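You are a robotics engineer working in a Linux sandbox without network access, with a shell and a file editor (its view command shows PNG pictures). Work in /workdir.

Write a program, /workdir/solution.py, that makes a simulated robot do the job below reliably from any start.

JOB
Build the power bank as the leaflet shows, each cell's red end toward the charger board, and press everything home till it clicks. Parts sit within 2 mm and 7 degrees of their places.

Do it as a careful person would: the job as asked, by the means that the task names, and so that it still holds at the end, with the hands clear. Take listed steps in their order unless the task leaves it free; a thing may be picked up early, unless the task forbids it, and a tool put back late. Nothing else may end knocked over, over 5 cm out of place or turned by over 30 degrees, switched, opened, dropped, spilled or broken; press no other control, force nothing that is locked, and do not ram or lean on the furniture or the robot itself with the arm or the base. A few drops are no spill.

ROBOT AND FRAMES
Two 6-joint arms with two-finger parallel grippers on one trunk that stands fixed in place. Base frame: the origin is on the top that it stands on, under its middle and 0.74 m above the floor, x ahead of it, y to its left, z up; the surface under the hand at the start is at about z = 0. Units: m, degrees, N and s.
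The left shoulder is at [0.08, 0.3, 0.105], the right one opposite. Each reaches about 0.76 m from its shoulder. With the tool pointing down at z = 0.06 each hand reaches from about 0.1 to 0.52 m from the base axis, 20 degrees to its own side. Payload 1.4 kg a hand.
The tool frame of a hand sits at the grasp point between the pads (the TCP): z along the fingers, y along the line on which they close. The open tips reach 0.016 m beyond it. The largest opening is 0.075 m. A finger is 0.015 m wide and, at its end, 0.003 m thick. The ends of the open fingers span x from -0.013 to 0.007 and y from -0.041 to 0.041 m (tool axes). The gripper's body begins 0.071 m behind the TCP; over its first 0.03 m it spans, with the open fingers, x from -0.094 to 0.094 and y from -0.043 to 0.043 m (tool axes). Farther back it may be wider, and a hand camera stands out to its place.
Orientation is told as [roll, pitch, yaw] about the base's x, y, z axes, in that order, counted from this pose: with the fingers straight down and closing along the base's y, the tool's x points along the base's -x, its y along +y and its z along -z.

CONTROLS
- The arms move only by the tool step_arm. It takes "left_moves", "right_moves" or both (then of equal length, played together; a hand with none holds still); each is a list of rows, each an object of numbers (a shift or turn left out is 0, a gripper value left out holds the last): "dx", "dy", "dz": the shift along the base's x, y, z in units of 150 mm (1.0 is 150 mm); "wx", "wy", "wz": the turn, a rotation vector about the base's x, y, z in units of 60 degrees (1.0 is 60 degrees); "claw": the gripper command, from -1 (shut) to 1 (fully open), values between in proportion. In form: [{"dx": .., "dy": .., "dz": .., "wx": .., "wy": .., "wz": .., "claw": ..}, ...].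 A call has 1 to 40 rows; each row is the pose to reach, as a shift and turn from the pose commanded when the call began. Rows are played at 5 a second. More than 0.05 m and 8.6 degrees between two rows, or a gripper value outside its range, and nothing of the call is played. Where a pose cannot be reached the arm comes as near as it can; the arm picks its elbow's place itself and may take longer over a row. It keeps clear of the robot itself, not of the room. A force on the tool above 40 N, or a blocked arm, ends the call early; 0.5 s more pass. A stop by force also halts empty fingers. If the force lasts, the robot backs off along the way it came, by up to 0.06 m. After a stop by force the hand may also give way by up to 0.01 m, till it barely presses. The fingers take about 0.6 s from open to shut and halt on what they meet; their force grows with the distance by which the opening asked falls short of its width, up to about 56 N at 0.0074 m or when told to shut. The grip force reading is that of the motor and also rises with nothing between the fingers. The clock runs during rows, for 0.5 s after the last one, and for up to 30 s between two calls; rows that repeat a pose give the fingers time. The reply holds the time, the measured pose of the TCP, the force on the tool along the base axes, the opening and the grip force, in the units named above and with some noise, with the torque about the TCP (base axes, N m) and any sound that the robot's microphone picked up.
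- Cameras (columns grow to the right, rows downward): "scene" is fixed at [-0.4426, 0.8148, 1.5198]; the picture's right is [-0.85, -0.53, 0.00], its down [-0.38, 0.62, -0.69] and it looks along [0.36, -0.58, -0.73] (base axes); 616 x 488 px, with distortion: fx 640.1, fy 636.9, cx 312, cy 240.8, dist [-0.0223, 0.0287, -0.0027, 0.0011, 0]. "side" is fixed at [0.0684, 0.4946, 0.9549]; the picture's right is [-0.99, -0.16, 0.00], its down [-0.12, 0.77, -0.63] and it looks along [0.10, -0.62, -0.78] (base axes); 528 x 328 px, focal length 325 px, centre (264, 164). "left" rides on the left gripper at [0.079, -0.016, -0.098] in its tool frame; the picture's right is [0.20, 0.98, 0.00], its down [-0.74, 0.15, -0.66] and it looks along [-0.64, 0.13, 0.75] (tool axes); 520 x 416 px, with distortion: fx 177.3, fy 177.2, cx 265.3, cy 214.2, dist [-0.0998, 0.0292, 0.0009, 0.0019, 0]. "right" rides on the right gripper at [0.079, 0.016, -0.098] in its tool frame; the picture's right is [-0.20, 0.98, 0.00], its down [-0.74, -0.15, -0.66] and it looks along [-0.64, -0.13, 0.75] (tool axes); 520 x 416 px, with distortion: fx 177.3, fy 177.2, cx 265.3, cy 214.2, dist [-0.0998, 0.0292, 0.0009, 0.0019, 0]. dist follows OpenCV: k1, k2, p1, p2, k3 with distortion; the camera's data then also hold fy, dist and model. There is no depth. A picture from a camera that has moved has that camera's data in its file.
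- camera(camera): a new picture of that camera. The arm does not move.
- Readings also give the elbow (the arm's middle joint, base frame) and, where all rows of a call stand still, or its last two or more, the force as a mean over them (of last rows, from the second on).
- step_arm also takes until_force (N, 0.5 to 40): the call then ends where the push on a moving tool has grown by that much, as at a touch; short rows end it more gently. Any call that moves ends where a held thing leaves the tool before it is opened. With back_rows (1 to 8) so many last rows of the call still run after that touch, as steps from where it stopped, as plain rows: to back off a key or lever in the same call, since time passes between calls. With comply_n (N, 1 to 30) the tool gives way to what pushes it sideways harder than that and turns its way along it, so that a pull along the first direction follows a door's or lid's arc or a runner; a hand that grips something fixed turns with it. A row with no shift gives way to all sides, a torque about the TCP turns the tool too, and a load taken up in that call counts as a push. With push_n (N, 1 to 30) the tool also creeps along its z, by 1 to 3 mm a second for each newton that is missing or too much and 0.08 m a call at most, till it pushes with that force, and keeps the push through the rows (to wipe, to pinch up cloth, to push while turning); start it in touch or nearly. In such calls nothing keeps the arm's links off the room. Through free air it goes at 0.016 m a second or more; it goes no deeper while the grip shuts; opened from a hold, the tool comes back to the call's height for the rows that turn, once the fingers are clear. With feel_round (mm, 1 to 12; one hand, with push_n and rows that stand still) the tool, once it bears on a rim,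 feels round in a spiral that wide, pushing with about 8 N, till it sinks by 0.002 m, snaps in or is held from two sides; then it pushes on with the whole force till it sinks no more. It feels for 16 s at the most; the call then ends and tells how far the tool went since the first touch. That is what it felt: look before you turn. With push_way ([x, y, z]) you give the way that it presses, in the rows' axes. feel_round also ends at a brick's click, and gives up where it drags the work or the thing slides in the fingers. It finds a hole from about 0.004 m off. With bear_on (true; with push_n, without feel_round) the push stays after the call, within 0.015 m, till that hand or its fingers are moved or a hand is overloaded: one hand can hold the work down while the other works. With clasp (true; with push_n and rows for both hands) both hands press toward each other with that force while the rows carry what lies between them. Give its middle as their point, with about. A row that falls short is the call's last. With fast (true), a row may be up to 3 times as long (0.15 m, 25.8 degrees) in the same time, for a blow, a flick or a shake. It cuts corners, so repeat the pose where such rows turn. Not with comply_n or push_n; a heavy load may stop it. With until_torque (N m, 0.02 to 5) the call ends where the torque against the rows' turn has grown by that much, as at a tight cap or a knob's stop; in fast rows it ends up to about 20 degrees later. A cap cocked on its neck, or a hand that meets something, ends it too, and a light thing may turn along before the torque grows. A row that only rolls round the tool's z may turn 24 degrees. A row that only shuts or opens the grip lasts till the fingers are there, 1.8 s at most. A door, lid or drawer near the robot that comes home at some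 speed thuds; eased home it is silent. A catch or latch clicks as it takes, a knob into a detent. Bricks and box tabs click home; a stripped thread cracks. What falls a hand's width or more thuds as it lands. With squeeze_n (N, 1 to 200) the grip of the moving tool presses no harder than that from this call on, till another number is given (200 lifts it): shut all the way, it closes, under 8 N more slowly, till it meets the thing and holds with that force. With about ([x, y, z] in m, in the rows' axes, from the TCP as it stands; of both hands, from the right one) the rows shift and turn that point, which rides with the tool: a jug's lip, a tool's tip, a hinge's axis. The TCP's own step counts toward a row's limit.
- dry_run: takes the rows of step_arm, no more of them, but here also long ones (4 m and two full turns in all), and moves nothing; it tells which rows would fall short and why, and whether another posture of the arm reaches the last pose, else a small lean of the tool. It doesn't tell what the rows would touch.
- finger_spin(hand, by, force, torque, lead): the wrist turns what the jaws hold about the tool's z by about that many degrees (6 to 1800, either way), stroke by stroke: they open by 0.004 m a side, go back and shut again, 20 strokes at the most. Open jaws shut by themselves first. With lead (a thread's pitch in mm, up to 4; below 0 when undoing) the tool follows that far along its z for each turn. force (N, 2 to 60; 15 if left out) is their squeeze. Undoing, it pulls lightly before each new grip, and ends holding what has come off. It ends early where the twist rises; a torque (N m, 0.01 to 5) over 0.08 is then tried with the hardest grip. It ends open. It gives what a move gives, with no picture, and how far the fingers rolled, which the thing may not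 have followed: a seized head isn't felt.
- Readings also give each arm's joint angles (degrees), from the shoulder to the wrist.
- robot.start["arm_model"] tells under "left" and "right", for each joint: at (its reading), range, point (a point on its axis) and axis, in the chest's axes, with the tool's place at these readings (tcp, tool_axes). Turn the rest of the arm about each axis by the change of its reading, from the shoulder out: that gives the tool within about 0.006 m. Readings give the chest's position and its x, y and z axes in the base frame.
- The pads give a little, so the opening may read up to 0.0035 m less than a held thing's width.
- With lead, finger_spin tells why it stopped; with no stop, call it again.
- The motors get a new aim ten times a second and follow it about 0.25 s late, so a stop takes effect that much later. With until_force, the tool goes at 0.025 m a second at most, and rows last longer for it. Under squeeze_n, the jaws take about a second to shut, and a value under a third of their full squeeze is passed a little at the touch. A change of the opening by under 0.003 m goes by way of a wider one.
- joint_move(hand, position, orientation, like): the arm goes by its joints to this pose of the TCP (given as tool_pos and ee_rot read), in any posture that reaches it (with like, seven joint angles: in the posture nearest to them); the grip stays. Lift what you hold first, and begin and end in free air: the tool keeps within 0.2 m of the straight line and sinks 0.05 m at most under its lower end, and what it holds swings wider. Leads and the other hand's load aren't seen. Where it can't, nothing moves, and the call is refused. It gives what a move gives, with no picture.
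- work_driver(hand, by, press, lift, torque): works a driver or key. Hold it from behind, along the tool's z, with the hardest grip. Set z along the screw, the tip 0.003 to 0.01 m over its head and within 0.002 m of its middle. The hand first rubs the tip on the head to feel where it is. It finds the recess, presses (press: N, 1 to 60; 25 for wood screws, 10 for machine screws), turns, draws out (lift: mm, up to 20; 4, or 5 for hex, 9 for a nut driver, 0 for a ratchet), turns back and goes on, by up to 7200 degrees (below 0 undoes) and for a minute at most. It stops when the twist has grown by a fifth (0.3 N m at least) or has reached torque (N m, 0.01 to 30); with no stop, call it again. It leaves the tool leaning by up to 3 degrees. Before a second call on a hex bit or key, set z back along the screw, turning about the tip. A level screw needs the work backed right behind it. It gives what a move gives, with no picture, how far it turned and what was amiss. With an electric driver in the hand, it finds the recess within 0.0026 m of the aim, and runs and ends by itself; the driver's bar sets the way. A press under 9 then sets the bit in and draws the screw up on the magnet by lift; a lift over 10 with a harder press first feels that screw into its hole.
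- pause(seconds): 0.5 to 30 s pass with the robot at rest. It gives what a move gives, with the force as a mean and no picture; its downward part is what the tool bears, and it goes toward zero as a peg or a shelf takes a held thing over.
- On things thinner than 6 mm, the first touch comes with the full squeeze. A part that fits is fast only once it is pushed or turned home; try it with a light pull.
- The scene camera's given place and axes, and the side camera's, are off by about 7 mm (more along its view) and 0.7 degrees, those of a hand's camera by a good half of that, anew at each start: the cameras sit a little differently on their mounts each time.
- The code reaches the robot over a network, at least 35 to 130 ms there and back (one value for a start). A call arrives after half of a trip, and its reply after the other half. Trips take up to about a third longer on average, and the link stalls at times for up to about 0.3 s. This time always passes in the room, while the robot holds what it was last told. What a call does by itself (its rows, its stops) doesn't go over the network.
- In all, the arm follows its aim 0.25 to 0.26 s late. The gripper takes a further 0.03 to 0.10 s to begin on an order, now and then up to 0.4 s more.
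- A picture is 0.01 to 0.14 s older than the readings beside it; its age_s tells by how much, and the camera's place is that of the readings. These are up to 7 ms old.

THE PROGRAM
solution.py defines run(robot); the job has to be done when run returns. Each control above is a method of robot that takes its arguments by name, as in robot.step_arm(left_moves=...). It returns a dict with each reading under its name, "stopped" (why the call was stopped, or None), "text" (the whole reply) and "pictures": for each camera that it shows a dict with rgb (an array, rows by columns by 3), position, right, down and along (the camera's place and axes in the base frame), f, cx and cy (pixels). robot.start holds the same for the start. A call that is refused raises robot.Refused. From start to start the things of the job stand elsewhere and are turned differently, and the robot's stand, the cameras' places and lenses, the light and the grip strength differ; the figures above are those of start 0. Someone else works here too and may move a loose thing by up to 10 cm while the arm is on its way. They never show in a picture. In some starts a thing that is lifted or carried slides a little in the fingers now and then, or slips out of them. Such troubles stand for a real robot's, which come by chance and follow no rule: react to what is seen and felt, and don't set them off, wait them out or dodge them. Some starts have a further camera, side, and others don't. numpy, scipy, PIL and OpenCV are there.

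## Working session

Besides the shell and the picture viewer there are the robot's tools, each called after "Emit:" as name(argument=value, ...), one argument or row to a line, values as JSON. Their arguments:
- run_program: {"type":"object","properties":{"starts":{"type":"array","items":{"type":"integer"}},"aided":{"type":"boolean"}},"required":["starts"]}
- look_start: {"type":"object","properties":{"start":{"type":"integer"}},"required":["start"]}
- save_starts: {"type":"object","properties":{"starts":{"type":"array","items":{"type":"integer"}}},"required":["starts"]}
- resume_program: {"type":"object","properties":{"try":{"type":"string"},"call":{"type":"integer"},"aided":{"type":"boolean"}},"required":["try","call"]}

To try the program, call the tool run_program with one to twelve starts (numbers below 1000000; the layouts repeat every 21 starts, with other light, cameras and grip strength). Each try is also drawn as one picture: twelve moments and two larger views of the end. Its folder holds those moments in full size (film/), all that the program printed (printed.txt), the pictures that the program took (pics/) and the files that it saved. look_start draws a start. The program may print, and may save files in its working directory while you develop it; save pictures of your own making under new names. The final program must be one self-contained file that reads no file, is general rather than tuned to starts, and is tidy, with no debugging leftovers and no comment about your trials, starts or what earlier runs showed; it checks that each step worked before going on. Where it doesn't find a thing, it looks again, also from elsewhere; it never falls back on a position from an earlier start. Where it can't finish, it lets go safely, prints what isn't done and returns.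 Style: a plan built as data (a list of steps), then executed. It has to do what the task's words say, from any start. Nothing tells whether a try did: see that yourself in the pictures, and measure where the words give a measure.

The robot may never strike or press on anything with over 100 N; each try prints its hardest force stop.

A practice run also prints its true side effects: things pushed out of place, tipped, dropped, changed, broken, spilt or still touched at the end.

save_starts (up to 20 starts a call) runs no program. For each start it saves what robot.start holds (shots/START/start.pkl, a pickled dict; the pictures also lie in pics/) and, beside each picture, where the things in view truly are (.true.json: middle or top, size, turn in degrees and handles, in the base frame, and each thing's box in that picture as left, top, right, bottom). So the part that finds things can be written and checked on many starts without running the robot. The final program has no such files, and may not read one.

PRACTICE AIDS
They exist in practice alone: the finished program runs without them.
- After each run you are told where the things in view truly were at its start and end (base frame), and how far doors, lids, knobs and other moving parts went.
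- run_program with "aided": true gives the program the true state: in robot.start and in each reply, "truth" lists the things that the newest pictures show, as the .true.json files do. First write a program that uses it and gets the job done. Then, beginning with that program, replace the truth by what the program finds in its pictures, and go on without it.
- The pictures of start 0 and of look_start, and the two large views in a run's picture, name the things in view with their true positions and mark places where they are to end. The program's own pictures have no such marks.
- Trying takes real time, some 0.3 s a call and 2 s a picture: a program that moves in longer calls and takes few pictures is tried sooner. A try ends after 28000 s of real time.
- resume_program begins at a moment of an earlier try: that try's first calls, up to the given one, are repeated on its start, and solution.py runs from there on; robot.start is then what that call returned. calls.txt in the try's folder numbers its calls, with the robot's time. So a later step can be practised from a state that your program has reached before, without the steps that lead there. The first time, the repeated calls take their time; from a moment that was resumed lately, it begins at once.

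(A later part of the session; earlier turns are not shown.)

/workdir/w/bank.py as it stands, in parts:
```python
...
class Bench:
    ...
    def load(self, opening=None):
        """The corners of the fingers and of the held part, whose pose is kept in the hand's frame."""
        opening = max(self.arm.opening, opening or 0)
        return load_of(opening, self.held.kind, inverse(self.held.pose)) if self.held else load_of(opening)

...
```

```bash
cd /workdir; cat src/h_bench.py
```

```text
# ---------------------------------------------------------------- the bench

# Places to look from: bearing and distance from the arm's foot, the hand's yaw and its pitch.
FIRST_LOOKS = [(45, 200, 0, 0), (20, 200, 0, 0), (-5, 200, 0, 0), (-30, 200, 0, 0)]
FURTHER_LOOKS = [(-55, 200, 0, 0), (-80, 190, 20, 0), (-55, 350, 0, -12), (-35, 400, 0, -15), (-5, 370, 0, -12),
                 (25, 390, 0, -15), (50, 330, 0, -10), (65, 200, 0, 0), (45, 150, -60, 0), (-45, 150, 60, 0)]

# What one search after another adds to these places, so that each sees the table from elsewhere.
SEARCHES = [(0, 0, 0, 0), (10, 30, -35, 0), (-10, 30, 35, 0)]

# The hand's yaw, pitch and roll, and its distance, for the looks at the shell that calibrate the arm.
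TOUR = [(0, 0, 0, 60), (45, -20, 0, 70), (95, 0, 0, 60), (55, 15, 0, 80), (10, 0, 20, 70), (0, 22, 0, 70),
        (-10, 0, -20, 70), (-55, 15, 0, 80), (-95, 0, 0, 60), (-45, -20, 0, 70), (0, -25, 0, 80)]

ROUGH = spread(20, 20, 10, 4, 4, 8)
ARM_SLACK = spread(0.6, 0.6, 0.6, 0.3, 0.3, 0.3)
RESTING = spread(4, 4, 1, 0.6, 0.6, 4)
SEATED = spread(1, 1, 1.5, 2, 2, 2)
GRIPPED = spread(0.7, 0.6, 0.8, 0.7, 0.7, 0.9)
STEADY = spread(0.2, 0.6, 0.25, 0.7, 0.4, 0.9)
SLID = spread(0.8, 0.6, 4, 0.7, 1, 0.9)
SWUNG = spread(0, 0, 0, 0, 8, 0)
TABLE = np.stack(np.meshgrid(np.arange(-60, 540, 5.0), np.arange(-740, 100, 5.0), [0], indexing='ij'), -1)[:, :, 0]


def camera_pose(picture):
    return from_axes(1000 * np.array(picture['position']), picture['right'], picture['down'], picture['along'])


@dataclass(eq=False)
class Part:
    kind: str
    pose: np.ndarray
    worth: float = 0.0
    strayed: bool = False
    spurned: bool = False
    tried: list = field(default_factory=list)

    @property
    def body(self):
        return SHAPES[self.kind], self.pose

    @property
    def middle(self):
        return carry(self.pose, SHAPES[self.kind].middle)

    def overlaps(self, other):
        if other.kind == self.kind and length((other.middle - self.middle)[:2]) < 16:
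            return True
        return any(SHAPES[a.kind].distance(carry(inverse(a.pose), b.middle)) < 3 for a, b in ((self, other), (other, self)))


@dataclass
class Posture:
    """A way in which a part may lie, flat or askew, with the sights that have borne it out."""
    kind: str
    pose: np.ndarray
    askew: bool
    sights: list = field(default_factory=list)

    @property
    def weight(self):
        return (1 - 0.1 * self.askew) * sum(merit(fit) for _, fit in self.sights)

    @property
    def fit(self):
        return functools.reduce(blended, [view.loosened(fit, ARM_SLACK) for view, fit in self.sights])

    def follow(self, views, others):
        leans = [(8, 0, 0), (-8, 0, 0), (0, 8, 0), (0, -8, 0)] * self.askew
        for view in views:
            poses = [turned(self.pose, turn) for turn in [(0, 0, yaw) for yaw in (-6, -3, 0, 3, 6)] + leans]
            span = 8 if self.sights and not self.askew else 12
            if fit := best_fit(view, self.kind, poses, span, ASKEW if self.askew else None, others):
                self.sights.append((view, fit))
                self.pose = self.fit.pose
        return self


def postures(kind, pose, strayed):
    """The ways in which a part that is roughly known may lie."""
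    ways = [Posture(kind, pose, True)] * strayed
    return ways + [Posture(kind, laid_flat(pose), False)] * int(not strayed or length(offset(laid_flat(pose), pose)) < 15)


class Bench:
    """Moves the hand about, and keeps what its camera has shown of the things on the table."""

    def __init__(self, robot, todo):
        self.robot, self.arm, self.todo = robot, Arm(robot), todo
        self.room = Room(self.arm)
        picture = robot.start['pictures']['right']
        self.lens, self.gains = Lens(picture), np.ones(3, np.float32)
        self.mount = self.given = inverse(self.arm.reading @ TIP) @ camera_pose(picture)
        self.shell, self.misplaced = None, False
        self.loose = []
        self.done = []
        self.held = self.grip = None
        self.searches = 0
        self.votes = np.zeros((2, *TABLE.shape[:2]))

    @property
    def bare(self):
        """Which spots of the table are bare, by the views' votes against and for."""
        return self.votes[1] > 0.5 * self.votes[0]

    def assembly(self):
        """The shell and what is seated in it."""
        return [(SHAPES['shell'], self.shell)] + [(SHAPES[step.kind], self.seat(step)) for step in self.done]

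    def seat(self, step):
        return self.shell @ frame(step.place)

    def others(self, but=None):
        bodies = [part.body for part in self.loose if part is not but and part.worth > 0.2]
        return bodies if but and but.kind == 'shell' else bodies + self.assembly()

    def load(self, opening=None):
        """The corners of the fingers and of the held part, whose pose is kept in the hand's frame."""
        opening = max(self.arm.opening, opening or 0)
        return load_of(opening, self.held.kind, inverse(self.held.pose)) if self.held else load_of(opening)

    def in_hand(self, view):
        return [(SHAPES[self.held.kind], view.hand @ self.held.pose)] if self.held else []

    def way(self, pose, opening=None):
        """Joint angles that lead to the pose over the top of everything on the table."""
        chain, start, load = self.arm.chain, self.arm.goal, self.load(opening)
        up = chain.solve(drawn_back(chain.pose(start), load, CRUISE), start)
        over, goal = chain.solve(drawn_back(pose, load, CRUISE)), chain.solve(pose)
        if over is None or goal is None:
            raise Unreachable('a pose is out of reach')
        up = start if up is None else up
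        rise, sink = (self.room.leg(a, b) if np.abs(a - b).max() > 0.3 else [] for a, b in ((start, up), (over, goal)))
        for route in self.room.routes(up, over, load):
            if self.arm.allows(rise + route + sink, opening):
                return rise + route + sink
        raise Unreachable('there is no clear way')

    def can_reach(self, *poses, opening=None):
        try:
            return all(self.way(pose, opening) is not None for pose in poses)
        except Unreachable:
            return False

    def travel(self, pose, opening=None):
        self.arm.play(self.way(pose, opening), opening)

    def look(self):
        reply = self.robot.camera(camera='right')
        self.arm.listen(reply)
        picture = reply['pictures']['right']
        joints = self.arm.told.solve(camera_pose(picture) @ inverse(self.given), self.arm.joints)
        return View(picture['rgb'] * self.gains, self.lens, joints, self.arm.chain.pose(joints), self.mount, self.arm.opening)

    def looks_from(self, poses, openings=(None,)):
        """The views from those of the poses that the arm can take."""
        for pose, opening in zip(poses, itertools.cycle(openings)):
            if self.room.strain(pose, self.load(opening)) < np.inf:
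                with contextlib.suppress(Unreachable):
                    self.travel(pose, opening)
                    yield self.look()

    def outlooks(self, places):
        return [frame(self.arm.chain.foot + distance * direction(bearing) + (0, 0, 110), (0, 0, bearing + yaw)) @
                frame(turn=(0, pitch, 0)) @ DOWN for bearing, distance, yaw, pitch in places]

    def search(self, openings=(None,)):
        """Views of all the table."""
        yield from self.looks_from(self.outlooks(np.add(FIRST_LOOKS + FURTHER_LOOKS, SEARCHES[self.searches % 3])), openings)
        self.searches += 1

    def tour(self):
        bearing = heading(self.shell[:3, 3] - self.arm.chain.foot)
        poses = [frame(self.shell[:3, 3] + (0, 0, 24), (0, 0, bearing + yaw)) @ frame(turn=(roll, pitch, 0)) @ DOWN @
                 frame((ahead, 0, -distance)) for ahead in (-30, -85, 25) for yaw, pitch, roll, distance in TOUR]
        return [drawn_back(pose, load_of(75), CRUISE + 25) for pose in poses]

    def get_bearings(self):
        """Finds the camera's true place on the hand, the arm's errors, the room and the parts."""
        views = list(self.looks_from(self.outlooks(FIRST_LOOKS), (75, 15)))
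        self.balance(views)
        self.fit_mount(views)
        further = self.looks_from(self.outlooks(FURTHER_LOOKS))
        while not self.calibrate(views):
            views.append(next(further, None))
            if views[-1] is None:
                raise Trouble('the shell is nowhere to be seen')
        for _ in range(4):
            tour = list(itertools.islice(self.looks_from(self.tour(), (75, 15)), len(TOUR)))
            self.fit_mount(views + tour)
            agreeing = self.calibrate(tour + views)
            views = tour + views[:12]
            self.room.measure(views)
            if agreeing >= 10:
                break
            views = list(self.looks_from(self.outlooks(FIRST_LOOKS), (75, 15)))
            self.calibrate(views)
        else:
            raise Trouble('the views of the shell do not agree')
        further = list(self.looks_from(self.outlooks(FURTHER_LOOKS), (15,)))
        self.room.measure(views + further)
        for view in views + further:
            self.notice(view, 600 * (view in views[-4:] + further))

    def balance(self, views):
        """Sets the gains that make the gripper's body grey and the table middling bright, in these views too."""
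        pictures = np.array([view.rgb for view in views])
        grey = pictures[:, 375:410, 260:330].mean((0, 1, 2))
        self.gains = (grey[1] / grey * 160 / np.percentile(pictures[..., 1], 60)).astype(np.float32)
        for view in views:
            view.rgb *= self.gains

    def fit_mount(self, views):
        self.mount = find_mount(views, self.given)
        for view in views:
            view.mount = self.mount

    def calibrate(self, views):
        """Fits the arm's errors and the shell's pose to the views; tells how many of them agree."""
        sights = [(view, fit) for view in views
                  for fit in sightings(view, 'shell', lambda spot: spot[0] < 450 and spot[1] < 0, ROUGH, 6)
                  if fit.support > 0.75 and fit.seen > 0.5]
        if not sights:
            return 0
        self.shell, misfits = self.arm.chain.calibrate(sights)
        for view in views:
            view.hand = self.arm.chain.pose(view.joints)
        return (misfits < 4).sum() if np.mean(misfits < 4) > 0.7 else 1

    def in_shell(self, spot):
        return (np.abs(carry(inverse(self.shell), spot)[:2]) < (89, 34)).all()

    def on_table(self, view, spot):
        """Whether a part of the kit can lie where the view shows this spot: not on a leaflet, nor among the other kit."""
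        return (spot[0] > 0 and length(spot - self.arm.chain.foot) < 620 and carry(inverse(self.room.wall), spot)[0] > -750 and
                self.room.gaps(np.linspace(view.camera[:3, 3], spot, 40)).min() > 0)

    def notice(self, view, within=600, strayed=None):
        """Takes note of the bare table and the loose parts near the hand; the strayed kind may also be in the shell."""
        def wanted(spot):
            near = length((spot - view.hand[:3, 3])[:2]) < within
            return near and self.on_table(view, spot) and (anyhow or not self.in_shell(spot))

        shown = view.shows_table(TABLE.reshape(-1, 3)).reshape(TABLE.shape[:2])
        self.votes += np.array([shown == 0, shown == 1]) * length(TABLE - view.camera[:3, 3]) ** -4
        for kind, anyhow in [*dict.fromkeys((step.kind, False) for step in self.todo)] + [(strayed, True)] * bool(strayed):
            for fit in sightings(view, kind, wanted, strayed=anyhow, others=self.others() * anyhow):
                part = Part(kind, fit.pose, merit(fit) ** 4 * 200 / length(fit.pose[:3, 3] - view.camera[:3, 3]), kind == strayed)
                if not self.is_seated(part):
                    self.note(part)

    def is_seated(self, part):
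        return any(length(Part(step.kind, self.seat(step)).middle - part.middle) < 12 for step in self.done if step.kind == part.kind)

    def note(self, part):
        """Adds the part to the loose ones, unless one that was seen better lies in its place, or it has been spurned."""
        rivals = [old for old in self.loose if old.overlaps(part)]
        if all(part.worth > 0.7 * old.worth and not old.spurned if old.kind == part.kind else part.worth > old.worth for old in rivals):
            self.loose = [old for old in self.loose if old not in rivals] + [part]

    def find(self, kind):
        """A loose part of that kind: one that has strayed, else the likeliest. Looks round if none is known."""
        views = self.search((15,))
        while not (known := [part for part in self.loose if part.kind == kind and not part.spurned]):
            view = next(views, None)
            if view is None:
                self.loose = [part for part in self.loose if part.kind != kind]
                raise Fruitless(f'no {kind} is to be seen within reach')
            self.notice(view, strayed=kind)
        return max(known, key=lambda part: (part.strayed, part.worth))

    def vantages(self, part, eyes):
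        """Poses of the hand from which the camera shows the part whole, and otherwise than from these eyes."""
        load, now, options = load_of(75), self.arm.pose, []
        bearing = heading(part.middle - self.arm.chain.foot)
        for yaw, pitch, x, y in itertools.product(range(-90, 91, 30), (0, -20, 20), (-30, 15, 55, 95), (-105, -50, 16, 80, 135)):
            pose = frame(part.middle, (0, 0, bearing + yaw)) @ frame(turn=(0, pitch, 0)) @ DOWN @ frame((-x, -y, -30))
            pose = drawn_back(pose, load, CRUISE + 8)
            ray = part.middle - carry(pose, self.mount[:3, 3])
            apart = min((angle_between(part.middle - eye, ray) for eye in eyes), default=90)
            edgewise = max(0, 0.57 - abs(unit(ray) @ part.pose[:3, 0])) * ('strip' in part.kind)
            options.append((max(0, 40 - apart) / 4 + length(ray) / 25 + 25 * edgewise + abs(pitch) / 20 +
                            abs(wrapped(heading(pose[:3, 0]) - heading(now[:3, 0]))) / 60, pose))

        def rated(cost, pose):
            view, corners = View(None, self.lens, None, pose, self.mount, 75), carry(part.pose, SHAPES[part.kind].corners)
            if view.in_sight(corners).mean() < 0.6:
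                return np.inf, pose
            return cost + 12 * (1 - view.in_sight(corners, self.assembly()).mean()) + self.room.strain(pose, load), pose

        options = itertools.starmap(rated, sorted(options, key=first))
        return [pose for _, pose in sorted(itertools.islice(filter(lambda o: o[0] < np.inf, options), 16), key=first)]

    def watch(self, part):
        """Looks at a loose part from two sides, or four if it has strayed; returns the views, and its likely postures."""
        def near(spot):
            return length((spot - part.middle)[:2]) < (50 if part.strayed else 15)

        views, ways, shown = [], postures(part.kind, part.pose, part.strayed), 0
        while shown < 2 + 2 * part.strayed and len(views) < (5 if shown else 3):
            eyes = [view.camera[:3, 3] for view in views]
            if not (view := next(self.looks_from(self.vantages(part, eyes), (75,)), None)):
                break
            views.append(view)
            if self.in_shell(part.middle):
                self.sight_shell(view)
            for way in ways:
                way.follow([view], self.assembly())
            if len(lies(part.kind, part.strayed)) > 1:
                ways += [way.follow(views[::-1], self.assembly())
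                         for fit in sightings(view, part.kind, near, strayed=part.strayed, others=self.others(part))
                         for way in postures(part.kind, fit.pose, part.strayed)]
            likeliest = max(ways, key=lambda way: way.weight)
            if shown := len(likeliest.sights):
                part.pose, part.worth = likeliest.pose, 9
        return views, sorted((way for way in ways if way.sights), key=lambda way: -way.weight)[:6]

    def locate(self, part):
        """Finds just how a loose part lies; returns its fit, or spurns the part if it is not there."""
        views, ways = self.watch(part)
        score, fit = max((self.fused(way, views, part.strayed) for way in ways), key=first, default=(0, None))
        if fit and not part.strayed and score < 0.3:
            part.strayed = True
            return self.locate(part)
        if score < (LEAST_SCORE.get(part.kind, 0.6) if part.strayed else 0.3) or self.is_seated(Part(part.kind, fit.pose)):
            part.spurned, part.worth = True, 0
            for view in views:
                self.notice(view, strayed=part.kind if part.strayed else None)
            return None
        part.pose = fit.pose
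        self.notice(views[-1], 150)
        return fit

    def fused(self, way, views, strayed):
        """How well all the views bear a posture out, and the fit that its sights give together."""
        if way.askew and (again := Posture(way.kind, way.pose, True).follow(views, self.assembly())).sights:
            way = again
        fit = way.fit
        if strayed or abs(fit.pose[2, 2]) < 0.5:
            fit = replace(fit, pose=right_way_round(way.kind, fit.pose, views, self.assembly()))
        if not way.askew and not self.in_shell(fit.pose[:3, 3]):
            fit = on_its_level(way.kind, fit, np.mean([table_round(view, way.kind, seen.pose) for view, seen in way.sights]))
        checks = [view.fit(LOOKS[way.kind], fit.pose, ARM_SLACK, self.assembly(), reach=2) for view in views]
        return (1 - 0.15 * way.askew) * sum(check.support ** 3 * check.seen ** 0.3 for check in checks), fit

    def sight_shell(self, view):
        """Updates the shell's pose from the view; tells whether it shows the shell."""
        others = self.assembly()[1:] + self.in_hand(view)
        level = levelled(self.shell, self.shell[2, 3])
        fit = view.fit(SHAPES['shell'], level, RESTING, others, self.shell)
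        for turns, span in (((-3, 0, 3), 8), (range(-12, 13, 3), 25)):
            if fit.support < 0.88:
                found = best_fit(view, 'shell', [level @ frame(turn=(0, 0, turn)) for turn in turns], span, RESTING, others)
                fit = max(filter(None, (fit, found)), key=merit)
        shown = fit.seen > 0.17 and fit.support > (0.68 if length(offset(fit.pose, self.shell)) < 3 else 0.8)
        if shown:
            self.shell = fit.pose
        return shown

    def find_shell(self):
        """Looks for the shell round where it was, and then all over the table; if it lies askew, it has to be moved."""
        hint, = HINTS['shell']
        for view in itertools.chain(self.looks_from(self.tour()[::5]), self.search()):
            old = self.shell
            guesses = [frame((*middle[:2], 0), (0, 0, angle + 180 * (abs(wrapped(angle - heading(old[:3, 0]))) > 90)))
                       for middle, long, short, angle in view.patches(hint.colour, hint.anchor[2])
                       if hint.long[0] < long < hint.long[1] and hint.short[0] < short < hint.short[1]]
            for self.shell in [old] + guesses:
                if self.sight_shell(view):
                    return
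            self.shell = old
            for fit in sightings(view, 'shell', functools.partial(self.on_table, view), strayed=True, others=self.in_hand(view)):
                if fit.support > 0.8 and fit.seen > 0.6 and angle_between(fit.pose[:3, 2], UP) > 3:
                    self.shell, self.misplaced = fit.pose, True
                    return
        raise Fruitless('the shell is nowhere to be seen')

    def sight_held(self, view, doubt, others=()):
        """Updates the held part's pose in the hand from the view; tells whether it shows the part.

        The pads keep the part square between them: it can only have slid along them or, if it is long, swung.
        """
        held, shape = self.held, SHAPES[self.held.kind]
        pose = view.hand @ held.pose
        axes = np.kron(np.eye(2), view.hand[:3, :3])
        axes[:3, 3:] = np.radians(np.cross(axes[3:, 3:].T, pose[:3, 3] - view.hand[:3, 3])).T
        fit = view.fit(shape, pose, axes @ doubt @ axes.T, others)
        moved = abs(offset(inverse(view.hand) @ fit.pose, held.pose)[2]) > 1.3
        margin = 0.3 if 'strip' in held.kind else -0.01 if moved else 0.12
        if fit.support + margin < 0.97 or margin < 0:
            long = np.ptp(carry(held.pose, shape.corners)[:, 0]) > 40
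            starts = [raised(view.hand @ frame(turn=(0, swing, 0)) @ held.pose, -drop)
                      for swing in (range(-24, 25, 6) if long else (0,)) for drop in range(-4, 11, 2)]
            wide = axes @ (SLID + long * SWUNG) @ axes.T
            slipped = max((view.fit(shape, pose, wide, others, start, 3)
                           for start in view.search(shape, starts, 0.5, others)), key=merit, default=fit)
            if slipped.support > fit.support + margin and slipped.seen > 0.24:
                fit = slipped
        if fit.support > 0.45:
            held.pose = nudged(held.pose, offset(inverse(view.hand) @ fit.pose, held.pose) * (1, 0, 1, 0, 1, 0))
        return fit.support > 0.45
```

```bash
cd /workdir; cat src/e_kit.py src/j_plan.py; cat w/pure.py; cat w/pc.py
```

```text
# ---------------------------------------------------------------- the kit

@dataclass
class Hint:
    """A patch of colour that gives a part away: its sizes, where on the part it lies, and the
    headings that the part may have, counted from the patch's. A faint one counts only for a part that has strayed."""
    colour: str
    long: tuple
    short: tuple
    anchor: tuple
    headings: tuple
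    faint: bool = False


def around(*middles, reach=5):
    return tuple(m + d for m in middles for d in (-reach, 0, reach))


def strip_hints(colour):
    return [Hint(colour, (42, 85), (1, 50), (0, 0, 10), around(90, reach=6))]


HINTS = {
    'shell': [Hint('white', (110, 260), (45, 130), (0, 0, 15), around(0, reach=4) + (-9, 9))],
    'lid': [Hint('blue', (120, 225), (45, 105), (0, 0, 5), around(0, 180, reach=4))],
    'cell': [Hint('green', (38, 90), (10, 40), (4, 0, 0), around(0, 180, reach=8)),
             Hint('red', (8, 36), (4, 26), (-28.5, 0, 0), tuple(range(0, 360, 12)))],
    'strap': [Hint('orange', (45, 90), (7, 36), (0, 0, 5), around(90))],
    'board': [Hint('silver', (9, 30), (7, 24), (-4.5, y, 8), around(0, 90, 180, 270, reach=12)) for y in (-21, 21)],
    'display': [Hint('black', (12, 40), (8, 32), (0, 0, 7.6), tuple(range(0, 360, 24)), True),
                Hint('cyan', (7, 28), (4, 22), (0, 0, 16), tuple(range(0, 180, 12)))],
    'cap': [Hint('blue', (6, 34), (4, 18), (0, 0, 8), (0,)), Hint('blue', (6, 34), (4, 18), (0, 0, 8), tuple(range(0, 360, 30)), True)],
    'red strip': strip_hints('red'), 'yellow strip': strip_hints('yellow'), 'black strip': strip_hints('shade'),
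}

# The heights at which a part's underside may lie: on its holder or a tray, or on the table.
LEVELS = {
    'shell': (0,), 'lid': (17.4, 0), 'cell': (0, 5), 'strap': (10, 0), 'board': (13, 0), 'display': (0, 5),
    'cap': (0, 5), 'red strip': (5, 0), 'yellow strip': (5, 0), 'black strip': (5, 0),
}

# The turns about its x and its y with which a part may come to lie when it falls.
TUMBLES = {
    'shell': ((0, 10, 20), (0, 6)), 'lid': ((0, 8), (0, 5)), 'board': ((0, 15), (0, 20, 40)),
    'cell': ((0,), (0, 12, 24)), 'strap': ((0, 12), (0, 30, 60, 90)),
    'cap': ((0,), (0, 30, 60, 90)), 'display': ((0, 30, 60, 90), (0, 45, 90)), **dict.fromkeys(STRIPS, ((0, 10, 20), (0, 30, 60, 90))),
}

# Points that show more of a colour than those opposite, and so tell a part's two ends apart.
TELLS = {
    'shell': ('red', PLUS_SIGNS),
    'lid': ('gap', np.array([(x, y, 5.4) for x in (-76, -72) for y in (-1, 3, 7)])),
}

# Dark parts are easily mistaken among the dark holders, and need more evidence.
LEAST_SUPPORT = {'black strip': 0.82}
LEAST_SCORE = {'display': 1.25}
LOOSE = spread(10, 10, 3, 0.3, 0.3, 10)
TILTED = spread(10, 10, 4, 3, 3, 10)
ASKEW = spread(6, 6, 5, 12, 12, 10)


def underside(kind, pose):
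    return carry(pose, SHAPES[kind].corners)[:, 2].min()


def lies(kind, strayed):
    """The ways in which a part may lie, but for its heading; the cap may have fallen over from the start."""
    if strayed:
        return [frame(turn=(x, 0, 0)) @ frame(turn=(0, y, 0)) for x, y in itertools.product(*map(either_way, TUMBLES[kind]))]
    return [UPRIGHT, FALLEN] if kind == 'cap' else [UPRIGHT]


def merit(fit):
    return fit.support * fit.seen ** 0.3


def best_fit(view, kind, poses, span, doubt=None, others=(), reach=4):
    """The best fit that starts from one of the poses, or None if the picture bears none out."""
    shape, fits = LOOKS[kind], []
    doubt = (TILTED if kind == 'cell' else LOOSE) if doubt is None else doubt
    for pose in view.search(shape, poses, span, others, 3 + len(poses) // 100):
        fit = view.fit(shape, pose, doubt, others, reach=reach)
        if fit.support > LEAST_SUPPORT.get(kind, 0.6) and fit.seen > 0.35 and view.likeness(shape, fit.pose, others) > 0.5:
            fits.append(fit)
    return max(fits, key=merit, default=None)


def table_round(view, kind, pose):
    """The share of the ground round a part's foot that is bare table."""
    corners = carry(pose, SHAPES[kind].corners)
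    ring = corners + 4 * unit((corners - corners.mean(0)) * (1, 1, 0))
    ring[:, 2] = corners[:, 2].min()
    shown = view.shows_table(ring)[view.in_sight(ring, [(SHAPES[kind], pose)])]
    return shown.mean() if len(shown) else 0.5


def on_its_level(kind, fit, bare):
    """The fit laid flat on one of the part's usual levels, if it is close to that; bare tells table from tray."""
    flat, levels = laid_flat(fit.pose), sorted(LEVELS[kind])
    levels, reach = (levels[:1], 7) if bare > 0.6 else (levels[-1:], 4.5) if bare < 0.2 else (levels, 2.5)
    lack = min((level + 0.7 - underside(kind, flat) for level in levels), key=abs)
    if abs(lack) > reach or angle_between(flat[:3, 0], fit.pose[:3, 0]) > 6:
        return fit
    return blended(fit, Fit(raised(flat, lack), spread(99, 99, 0.3, 0.2, 0.2, 99), fit.support, fit.seen))


def hollow_tell(view, pose, others):
    """How much the picture speaks for this pose of the cap: a dark seam runs round its lower third, and that end has a hole."""
    eye = unit(carry(inverse(pose), view.camera[:3, 3]))
    arc = np.array([4 * direction(heading(eye) + turn) for turn in range(-40, 41, 20)])
    rings = carry(pose, arc + np.arange(3, 12.1, 0.25)[:, None, None] * UP)
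    shades = view.tint_at(rings, 'black').mean(1)
    ridges = shades[4:-4] - (shades[:-8] + shades[8:]) / 2
    seam = (ridges[:12].max() - ridges[-12:].max()) * length(eye[:2]) ** 2 * view.in_sight(rings[:, 2], others).all()
    end = carry(pose, [[size * direction(turn) for turn in range(0, 360, 45)] for size in (0.8, 3)])
    middle, rim = view.tint_at(end, 'black').mean(1)
    return seam + (middle - rim - 8) * max(0, -2 * eye[2] - 1) * view.in_sight(end[1], others).all()


def bars_tell(view, pose, others):
    """How much the picture speaks for this pose of the display: its bars glow."""
    bars = carry(pose, BARS)
    facing = unit(view.camera[:3, 3] - pose[:3, 3]) @ pose[:3, 2]
    return max(facing - 0.1, 0) * (view.tint_at(bars, 'glow') - 25) @ view.in_sight(bars, others)


def smooth_tell(view, pose, others):
    """How much the picture speaks for this pose of a strap: its top is plain, while its wedges throw shades."""
    points = carry(pose, [[(x, y, 5.2) for x in (-2, 0, 2)] for y in range(-21, 22)])
    shades = view.tint_at(points, 'white').mean(1)
    ridges = (shades[3:-3] - (shades[:-6] + shades[6:]) / 2)[view.in_sight(points[3:-3, 1], others)] / shades.mean()
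    facing = unit(view.camera[:3, 3] - pose[:3, 3]) @ pose[:3, 2]
    return facing * max(2.5 * len(ridges) ** 0.5 - 100 * length(ridges), -15)


# Turns that leave a part's outline as it is, the height of their axis, and what tells them apart.
FLIPS = {'cap': ((0, 180), 7.5, hollow_tell), 'display': ((0, 90, 180, 270), 7.6, bars_tell), 'strap': ((0, 180), 5.2, smooth_tell)}


def right_way_round(kind, pose, views, others):
    """Of the poses that have this one's outline, that for which the views speak."""
    if kind == 'cell':
        return from_axes(pose[:3, 3], pose[:3, 0], np.cross(UP, pose[:3, 0]), UP)
    turns, height, evidence = FLIPS.get(kind, ((0,), 0, None))
    poses = [pose @ frame((0, 0, height), (0, turn, 0)) @ frame((0, 0, -height)) for turn in turns]
    return max(poses, key=lambda flipped: evidence and sum(evidence(view, flipped, others) for view in views))


def tell(view, kind, pose):
    """How much the picture speaks for this pose, and against the one turned end for end."""
    colour, points = TELLS[kind]
    ends = [carry(pose, points * (s, s, 1)) for s in (1, -1)]
    tints = [view.tint_at(p[seen], colour).mean() if (seen := view.in_sight(p)).sum() >= 3 else np.nan for p in ends]
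    return tints[0] - tints[1]


def sightings(view, kind, wanted, doubt=None, reach=4, strayed=False, others=()):
    """Fits of all the parts of a kind that the view shows at places that are wanted; strayed ones may lie anyhow."""
    found, levels = [], LEVELS[kind]
    if strayed:
        doubt, levels = ASKEW, (0, 11, 22) if SHAPES[kind].radius > 20 else (4,)
    for hint in HINTS[kind]:
        lays = [lie @ frame(-np.array(hint.anchor)) for lie in lies(kind, strayed)]
        for middle, long, short, angle in view.patches(hint.colour, levels[0] + hint.anchor[2] - underside(kind, UPRIGHT), others):
            known = any(SHAPES[kind].distance(carry(inverse(f.pose), middle)) < 5 for f in found)
            suits = hint.long[0] < long < hint.long[1] and hint.short[0] < short < hint.short[1] and strayed >= hint.faint
            if known or not (suits and wanted(middle)):
                continue
            poses = [frame(view.on_level(view.pixels(middle), level - underside(kind, lay)), (0, 0, angle + turn)) @ lay
                     for lay in lays for level in levels for turn in hint.headings]
            fit = best_fit(view, kind, poses, 5 + 0.1 * long, doubt, others, reach)
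            if fit and kind in TELLS and tell(view, kind, fit.pose) < 0:
                fit = best_fit(view, kind, [fit.pose @ HALF_TURN], 3, doubt, others, reach)
            if fit and (kind not in TELLS or tell(view, kind, fit.pose) > 12):
                found.append(fit)
    return found


# ---------------------------------------------------------------- the plan

GENTLY = (3, 5, 6.5, 8, 9, 10, 11, 12, 13, 14.5, 16, 18)
FIRMLY = (4, 8, 12, 16, 20, 24)
HARD = (8, 14, 20, 24, 28, 32)


def straight_down(height):
    return [frame((0, 0, height)), frame()]


def one_end_first(way):
    """A cell has little room between the strips: one end dips in and slides up to its strip, then the rest follows."""
    return [frame((way * x, 0, z), (0, way * 8, 0)) for x, z in ((-3, 24.5), (-3, 14.5), (2, 14.5), (2, 5))]


def turned_in(way, beyond):
    """A strip only just fits between the walls: it enters turned, is squared up, and slides that way to its backing."""
    start, end = -14 * way, beyond * way
    return [frame((x, 0, z), (0, 0, yaw)) for x, z, yaw in ((start, 24, 22), (start, 9.8, 22), (end, 9.8, 0), (end / 2, 0, 0))]


def make_plan():
    """The leaflet's steps, in its order."""
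    plan = [Step('charger board', 'board', (-73.7, 0, 8.4), straight_down(20), [(0, 3, 1.6), (-4.5, 21, 7.3)], FIRMLY),
            Step('button cap', 'cap', (-68.3, -11.3, 12.7), [frame((0, 0, z)) for z in (9, 0.8, 2.4)], [(0, 0, 15)], GENTLY),
            Step('display', 'display', (-73.6, 3, 9.6), straight_down(19), [(0, 0, 15.2)], GENTLY)]
    plan += [Step(kind, kind, (x, 0, 3.9), turned_in(way, beyond), [(-5 * way, y, 17) for y in (20, -20)], (4, 7), clicks=False)
             for kind, x, way, beyond in (('red strip', -56, -1, 1.2), ('yellow strip', 14, 0, 0), ('black strip', 84, 1, 1.7))]
    plan += [Step(f'{lane} cell of the {row} row', 'cell', (x, y, 12.9), one_end_first(way), [(0, 0, 9), (20, 0, 9)], FIRMLY)
             for row, x, way in (('first', -21, -1), ('second', 49, 1))
             for lane, y in (('middle', 0), ('right', -22.05), ('left', 22.05))]
    plan += [Step(f'{row} strap', 'strap', (x, 0, 17.7), straight_down(10), [(0, y, 6) for y in (0, 22, -22)], FIRMLY)
             for row, x in (('first', -21), ('second', 49))]
    return plan + [Step('lid', 'lid', (0, 0, 21), straight_down(9), [(45, 0, 5.4), (30, 20, 5.4), (30, -20, 5.4)], HARD,
                        peeps=(45, -45))]


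def run(robot):
    plan = make_plan()
    builder = Builder(robot, plan)
    try:
        builder.get_bearings()
        while plan:
            print(f'{builder.do_next().name}: in place')
    except (Trouble, robot.Refused) as trouble:
        print(f'Stopped: {trouble}. Not done: {", ".join(step.name for step in plan)}.')
    builder.stand_clear()
"""Offline Builder from a pure run's pictures (needs shots/START/start.pkl)."""
from data import *
import json, types
def pure(run):
    r,s=run.split('_'); d='/workdir/runs/%03d_start%s/pics/'%(int(r),s)
    robot=types.SimpleNamespace(start=pickle.load(open('/workdir/shots/%s/start.pkl'%s,'rb')))
    b=Builder(robot,make_plan()); N=sorted(int(f.split('/')[-1].split('_')[0]) for f in glob.glob(d+'*_right.json'))[1:]
    def view(n,opening=75):
        j=json.load(open(d+'%03d_right.json'%n)); rgb=cv2.imread(d+'%03d_right.png'%n)[...,::-1]
        j['position']=np.array(j['position']); pose=camera_pose(j)@inverse(b.given); u,_,vt=np.linalg.svd(pose[:3,:3]); pose[:3,:3]=u@vt
        q=b.arm.told.solve(pose); v=View(rgb*b.gains,b.lens,q,b.arm.chain.pose(q),b.mount,opening); v.n=n; return v
    V=[view(n,(75,15)[k%2]) for k,n in enumerate(N[:15])]; b.balance(V[:4]); b.fit_mount(V[:4]); b.calibrate(V[:4]); print('agree',b.calibrate(V)); b.room.measure(V+[view(n,15) for n in N[15:24]])
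    b.view,b.N=view,N
    return b
"""pc.py RUN_START x,y,z half from to [max] : crops of the program's own pictures round a point"""
from show import *
import json
r,s=sys.argv[1].split('_'); d='/workdir/runs/%03d_start%s/pics/'%(int(r),s); p=np.array(list(map(float,sys.argv[2].split(',')))); half=int(sys.argv[3]); a,b=map(int,sys.argv[4:6])
ims=[];lab=[]
for f in sorted(glob.glob(d+'*_right.png'),key=lambda f:int(f.split('/')[-1].split('_')[0])):
    n=int(f.split('/')[-1].split('_')[0])
    if not a<=n<=b: continue
    j=json.load(open(f[:-3]+'json')); j['rgb']=cv2.imread(f)[...,::-1].astype(np.float32)
    v=View(j['rgb'],Lens(j),None,np.eye(4),camera_pose(j),75)
    q=carry(inverse(v.camera),p)
    if q[2]>30 and v.lens.holds(v.pixels(p)) and length(q)<(float(sys.argv[7]) if len(sys.argv)>7 else 330):
        ims.append(crop(v,around_point(v,p,half),300)); lab.append('%d d%.0f'%(n,length(q)))
m=int(sys.argv[6]) if len(sys.argv)>6 else 12
print(lab); sheet(ims[:m],4,'/workdir/w/a.png',labels=lab[:m])
```

Emit:
save_starts(
  starts=[303,309,311],
)

```text
shots/303: start.pkl, pics/000_scene.true.json, pics/000_right.true.json, pics/000_left.true.json, pics/000_side.true.json
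shots/309: start.pkl, pics/000_scene.true.json, pics/000_right.true.json, pics/000_left.true.json, pics/000_side.true.json
shots/311: start.pkl, pics/000_scene.true.json, pics/000_right.true.json, pics/000_left.true.json, pics/000_side.true.json
```

```bash
cd /workdir/runs; for s in 303 309 311; do echo == $s; cat 055_start$s/printed.txt; ls 055_start$s; ls 055_start$s/pics | grep png | wc -l;  ls 055_start$s/pics | tail -2; done
```

```text
== 303
charger board: stopped in row 21 (right hand): the held thing left the tool; the commanded pose is now the measured one
charger board: no board is to be seen within reach
charger board: no board is to be seen within reach
charger board: no board is to be seen within reach
Stopped: the charger board could not be put in. Not done: charger board, button cap, display, red strip, yellow strip, black strip, middle cell of the first row, right cell of the first row, left cell of the first row, middle cell of the second row, right cell of the second row, left cell of the second row, first strap, second strap, lid.
calls.txt
film
film.png
pics
printed.txt
solution.py
89
326_right.json
326_right.png
== 309
charger board: in place
button cap: in place
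display: in place
red strip: in place
yellow strip: in place
black strip: in place
middle cell of the first row: in place
right cell of the first row: in place
left cell of the first row: in place
middle cell of the second row: in place
right cell of the second row: in place
left cell of the second row: in place
first strap: in place
second strap: in place
lid: stopped in row 7 (right hand): the held thing left the tool; the commanded pose is now the measured one
Stopped: the lid could not be put in. Not done: lid.
calls.txt
film
film.png
pics
printed.txt
solution.py
297
991_right.json
991_right.png
== 311
charger board: in place
button cap: in place
display: in place
red strip: in place
yellow strip: in place
black strip: no black strip is to be seen within reach
black strip: no black strip is to be seen within reach
black strip: the grip on the black strip failed
black strip: the grip on the black strip failed
black strip: the grip on the black strip failed
Stopped: the black strip could not be put in. Not done: black strip, middle cell of the first row, right cell of the first row, left cell of the first row, middle cell of the second row, right cell of the second row, left cell of the second row, first strap, second strap, lid.
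calls.txt
film
film.png
pics
printed.txt
solution.py
201
802_right.json
802_right.png
```

```bash
cd /workdir; cat src/d_arm.py; cd runs; for s in 303 309 311; do python - <<E
import json
t=json.load(open('/workdir/shots/$s/pics/000_scene.true.json'))
t=t if isinstance(t,list) else t.get('things',t)
for x in t:
    if 'shell' in str(x.get('name','')) : print($s,x)
E
done; head -5 055_start309/calls.txt
```

```text
# ---------------------------------------------------------------- the arm

JOINTS = [0, 1, 3, 4, 5, 6]
STIFFNESS = np.array([85, 85, 85, 10, 10, 10]) * np.pi / 180 * 1000
DRAG = np.array([0.3, 0.42, 0.55, 0.45, 0.4, 0.35])
SHIVER = np.array([1.3, 1.7, -1.7, 1.3, -1.3, 1.3])


def shivering(joints, size=1.0):
    """A dying shiver about the joint angles, which frees the joints from their friction."""
    return [joints + SHIVER * share * (-1) ** k for k, share in enumerate(np.linspace(size, 0, round(12 * size)))]


class Chain:
    """The arm's kinematics, with errors: offsets of the joints, the stand's height and lean, the sag."""

    # Joint offsets, their sag under the hand's weight, the stand's height and lean, the hand's mounting.
    USUAL = np.array([0, 0, 0, 0, 0, 0.16, 0.03, 0.95, 1.3, 0, 0, -0.77, -1.4, 0, 0, 0.1, 0])
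    DOUBTS = np.array([3, 3, 3, 3, 3, 0.03, 0.05, 0.25, 0.3, 1.5, 0.2, 0.2, 0.6, 0.8, 0.7, 0.2, 0.2])

    def __init__(self, start):
        model, chest = start['arm_model']['right'], np.array(start['chest position'])
        self.zero, self.limits = np.array(model['at'])[JOINTS], np.array(model['range'])[JOINTS]
        self.points = 1000 * (np.array(model['point'])[JOINTS] + chest)
        self.axes = unit(np.array(model['axis'])[JOINTS])
        self.rest = from_axes(1000 * (model['tcp'] + chest), *model['tool_axes']) @ TIP
        self.foot = self.points[0] * (1, 1, 0)
        self.set_errors(np.zeros(len(self.DOUBTS)))

    def set_errors(self, errors):
        self.errors = errors
        self.offsets, self.sag = np.r_[0, errors[:5]], np.r_[0, errors[5:9], 0]
        self.stand = frame((0, 0, errors[9]), (*errors[10:12], 0))
        self.hand = self.rest @ frame(errors[12:15], (*errors[15:17], 0))

    def stiff_links(self, angles):
        pose, points, axes = self.stand, [], []
        for point, axis, angle in zip(self.points, self.axes, np.radians(angles)):
            points.append(pose[:3, :3] @ point + pose[:3, 3])
            axes.append(pose[:3, :3] @ axis)
            turn = np.eye(4)
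            turn[:3, :3] = cv2.Rodrigues(axis * angle)[0]
            turn[:3, 3] = point - turn[:3, :3] @ point
            pose = pose @ turn
        return pose @ self.hand, np.array(points), np.array(axes)

    def links(self, joints):
        """The hand's pose, and a point on each joint's axis and that axis."""
        angles = joints + self.offsets - self.zero
        pose, points, axes = self.stiff_links(angles)
        if not self.sag.any():
            return pose, points, axes
        levers = carry(pose, (-40, 0, -110)) - points
        return self.stiff_links(angles + self.sag * (levers[:, 0] * axes[:, 1] - levers[:, 1] * axes[:, 0]) / 100)

    def pose(self, joints):
        return self.links(joints)[0]

    def rates(self, joints):
        """The hand's pose, and the step that it makes for a degree of each joint."""
        pose, points, axes = self.links(joints)
        return pose, np.vstack([np.radians(np.cross(axes, pose[:3, 3] - points)).T, axes.T])

    def solve(self, pose, joints=None):
        """The joint angles for a pose of the hand, or None."""
        if joints is None:
            wrist = carry(pose, (-45, 0, -150)) - self.foot
            swing = heading(wrist)
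            joints = np.array([swing, 15, 95, 60, 90, wrapped(swing - heading(np.cross(pose[:3, 1], UP)))])
        for _ in range(20):
            now, rates = self.rates(joints)
            error = offset(pose, now)
            if np.abs(error).max() < 1e-3:
                return joints
            change = np.linalg.solve(rates.T @ rates + 1e-5 * np.eye(6), rates.T @ error)
            joints = joints + change * min(1, 30 / np.abs(change).max())
        return None

    def calibrate(self, sights):
        """Fits the errors to sights of one thing at rest: pairs of a view and the thing's fit there."""
        held = [inverse(view.hand) @ fit.pose for view, fit in sights]
        weights = [np.linalg.cholesky(np.linalg.inv(fit.doubt + spread(0.5, 0.5, 0.5, 0.2, 0.2, 0.2))).T
                   for _, fit in sights]

        def thing(guess):
            return frame((guess[0], guess[1], 0), (0, 0, guess[2]))

        def misfit(guess):
            self.set_errors(guess[3:])
            return np.concatenate([weight @ offset(self.pose(view.joints) @ lay, thing(guess))
                                   for (view, _), lay, weight in zip(sights, held, weights)])

        start = sights[0][1].pose
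        guess = np.r_[start[:2, 3], heading(start[:3, 0]), self.errors]
        prior = np.diag(np.r_[0, 0, 0, self.DOUBTS ** -2.0])
        for width in (1000, 1000, 10, 4, 3):
            gaps = misfit(guess)
            slopes = np.array([misfit(guess + 0.05 * step) - gaps for step in np.eye(len(guess))]) / 0.05
            trust = np.repeat(1 / (1 + (length(gaps.reshape(-1, 6)) / width) ** 2), 6)
            guess = guess - np.linalg.solve(slopes * trust @ slopes.T + prior,
                                            slopes * trust @ gaps + prior @ (guess - np.r_[0, 0, 0, self.USUAL]))
        return thing(guess), length(misfit(guess).reshape(-1, 6))

    def slack(self, joints):
        return np.minimum(joints - self.limits[:, 0], self.limits[:, 1] - joints).min()


class Arm:
    """The right arm. Its soft joints are steered one by one, allowing for their friction."""

    def __init__(self, robot):
        self.robot = robot
        self.sounds = []
        self.told, self.chain = Chain(robot.start), Chain(robot.start)
        self.chain.set_errors(Chain.USUAL)
        self.read(robot.start)
        self.aim, self.goal = self.reading, self.joints

    def read(self, reply):
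        turn = Rotation.from_euler('xyz', reply['right_ee_rot'], degrees=True).as_rotvec(degrees=True)
        self.reading = frame(1000 * np.array(reply['right_tool_pos']), turn) @ DOWN
        rough = np.array(reply['right_joint angles'])[JOINTS]
        joints = self.told.solve(self.reading @ TIP, rough)
        self.joints = rough if joints is None else joints
        self.opening = 1000 * reply['right_width']
        self.force = np.array(reply.get('right_mean force', reply['right_force']))
        self.listen(reply)

    def listen(self, reply):
        """Notes the snaps with which parts go home, and the pops with which they come loose again."""
        self.sounds += re.findall('snap|pop', ' '.join(re.findall('heard: .*', reply['text'])))

    @property
    def clicked(self):
        return self.sounds[-1:] == ['snap']

    def fastened(self, since=0):
        """How many parts more are fast, by the sounds from that one on."""
        return self.sounds[since:].count('snap') - self.sounds[since:].count('pop')

    @property
    def pose(self):
        return self.chain.pose(self.joints)

    def solve(self, pose):
        joints = self.chain.solve(pose, self.goal)
        if joints is None:
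            raise Trouble('a pose is out of reach')
        return joints

    def tool(self, joints):
        """The tool's pose, as the robot reckons it, at these joint angles."""
        return self.told.pose(np.clip(joints, *(self.told.limits + (0.3, -0.3)).T)) @ inverse(TIP)

    def rows(self, poses, opening=None):
        """The poses as rows; their turns run on past 180 degrees."""
        claw = {} if opening is None else {'claw': float(np.clip(opening / 37.5 - 1, -1, 1))}
        steps = [np.zeros(6)] + [offset(pose, self.aim) for pose in poses]
        for last, step in zip(steps, steps[1:]):
            if length(step[3:] - last[3:]) > 180:
                step[3:] -= 360 * unit(step[3:])
        return [dict(zip(('dx', 'dy', 'dz', 'wx', 'wy', 'wz'), (step / np.repeat((150, 60), 3)).tolist()), **claw)
                for step in steps[1:]]

    def allows(self, path, opening=None):
        """Whether the robot itself finds the path, and a shiver at its end, in reach and clear of its body."""
        path = path[::-(len(path) // 36 + 1)][::-1] + [path[-1] + SHIVER, path[-1] - SHIVER]
        reply = self.robot.dry_run(right_moves=self.rows(map(self.tool, path), opening))
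        self.listen(reply)
        if 'no clear posture' in reply['text']:
            raise Unreachable('a pose is too close to the robot')
        return 'fall short' not in reply['text']

    def play(self, path, opening=None, **options):
        """Sends the joint angles of the path as rows."""
        poses, last = [], self.aim
        for pose in map(self.tool, path):
            step = offset(pose, last)
            count = int(max(length(step[:3]) / 45, length(step[3:]) / 8)) + 1
            poses += [nudged(last, step * (k + 1) / count) for k in range(count)]
            last = pose
        self.goal = path[-1]
        while poses:
            count = next((k for k, pose in enumerate(poses[:40]) if length(offset(pose, self.aim)[3:]) > 165), 40)
            some, poses = poses[:count], poses[count:]
            reply = self.robot.step_arm(right_moves=self.rows(some, opening), **options)
            self.read(reply)
            if reply['stopped'] or 'out of reach' in reply['text']:
                self.aim, self.goal = self.reading, self.joints
                raise Trouble(reply['stopped'] or 'a pose is out of reach')
            self.aim = some[-1]

    def glide(self, pose, opening=None, pace=8, shake=0):
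        """Goes straight to the pose, leading each joint by its friction, and shivers there if told to."""
        start = self.chain.pose(self.goal)
        step = offset(pose, start)
        count = int(max(length(step[:3]) / pace, length(step[3:]) / 5)) + 1
        path = [self.solve(nudged(start, step * k / count)) for k in range(count + 1)]
        led = [b + DRAG * np.clip((b - a) / (0.1 / count), -1, 1) for a, b in zip(path, path[1:])]
        self.play(led + (shivering(path[-1], shake) if shake else led[-1:] * 3 + path[-1:]), opening)

    def settle(self, pose, opening=None, within=0.6, tries=2):
        """Brings the fingertips to a pose in free air. What the arm stays off shows where its aim truly lies."""
        for _ in range(tries):
            if length(offset(pose, self.chain.pose(self.goal))) > 3:
                self.glide(pose, opening, shake=1)
            else:
                self.play(shivering(self.solve(pose)), opening)
            error = offset(self.reading, self.aim)
            if length(self.force) < 3.5:
                scatter = length(pose[:3, 3] - self.chain.foot) / 60
                self.aim = nudged(self.aim, error * np.clip(length(error[:3]) / scatter, 0.3, 0.9))
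            if length(error[:2]) < within and abs(error[2]) < 2 * within:
                break

    def make_up(self, pose, within):
        """Goes to the pose anew if the fingertips have stayed off it and bear on nothing; a share of that is the aim's fault."""
        for shares in ((0.5, 0.5, 0.9, 0.5, 0.5, 0.5), 0.55):
            if length(offset(self.pose, pose)[:3]) > within and length(self.force) < 4:
                self.aim, self.goal = nudged(self.aim, offset(self.reading, self.aim) * shares), self.joints
                self.glide(pose)

    def push(self, pose, force):
        """Aims so far under the pose that the fingertips press down there with about that force (N)."""
        joints = self.solve(pose)
        bent = joints - force * np.degrees(self.chain.rates(joints)[1][2]) / STIFFNESS
        self.play([(self.goal + bent) / 2, bent, bent])

    def grip(self, opening, squeeze=None):
        """Moves the fingers alone."""
        self.play([self.goal] * 4, opening, **({'squeeze_n': squeeze} if squeeze else {}))


303 {'name': 'white bank shell', 'centre': [0.242, -0.303, 0.012], 'size': [0.178, 0.068, 0.024], 'yaw': -4.0, 'tilt': 0, 'foot_top_z': [0.0, 0.024], 'box': [303, 237, 385, 288]}
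309 {'name': 'white bank shell', 'centre': [0.29, -0.206, 0.012], 'size': [0.178, 0.068, 0.024], 'yaw': -89.0, 'tilt': 0, 'foot_top_z': [0.0, 0.024], 'box': [285, 256, 356, 348]}
311 {'name': 'white bank shell', 'centre': [0.266, -0.328, 0.012], 'size': [0.178, 0.068, 0.024], 'yaw': -82.0, 'tilt': 0, 'foot_top_z': [0.0, 0.024], 'box': [236, 256, 314, 324]}
1 0.1 s dry_run
2 2.3 s step_arm
3 2.4 s camera
4 2.5 s dry_run
5 4.1 s step_arm
```

```bash
cd /workdir/w; python pc.py 55_303 49,-544,21 50 100 400 16 330; cp a.png a303.png; python pc.py 55_309 291,-255,20 50 600 991 200 200 | tr ',' '\n' | wc -l; ls ../runs/055_start309/pics | grep png | tail -130 | cut -c1-3 | tr '\n' ' '
```

```text
['104 d157', '146 d141', '150 d192', '154 d150', '157 d168', '161 d173', '176 d305', '179 d267', '182 d238', '226 d312', '229 d249', '255 d277', '292 d225', '295 d221']
63
355 358 368 378 381 388 397 401 404 406 408 410 417 420 429 439 442 449 457 461 467 470 480 483 490 499 502 506 509 512 514 519 522 534 537 545 547 556 559 561 564 566 568 574 577 586 589 596 604 607 610 616 619 628 632 635 642 651 654 656 659 663 665 669 672 681 684 693 695 704 707 711 714 722 725 733 741 744 746 749 751 754 762 766 773 781 784 787 789 792 802 814 824 827 835 845 848 852 855 858 860 862 864 867 880 883 886 889 890 902 913 926 929 932 935 938 941 945 948 955 957 965 968 970 973 976 979 982 987 991 
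```

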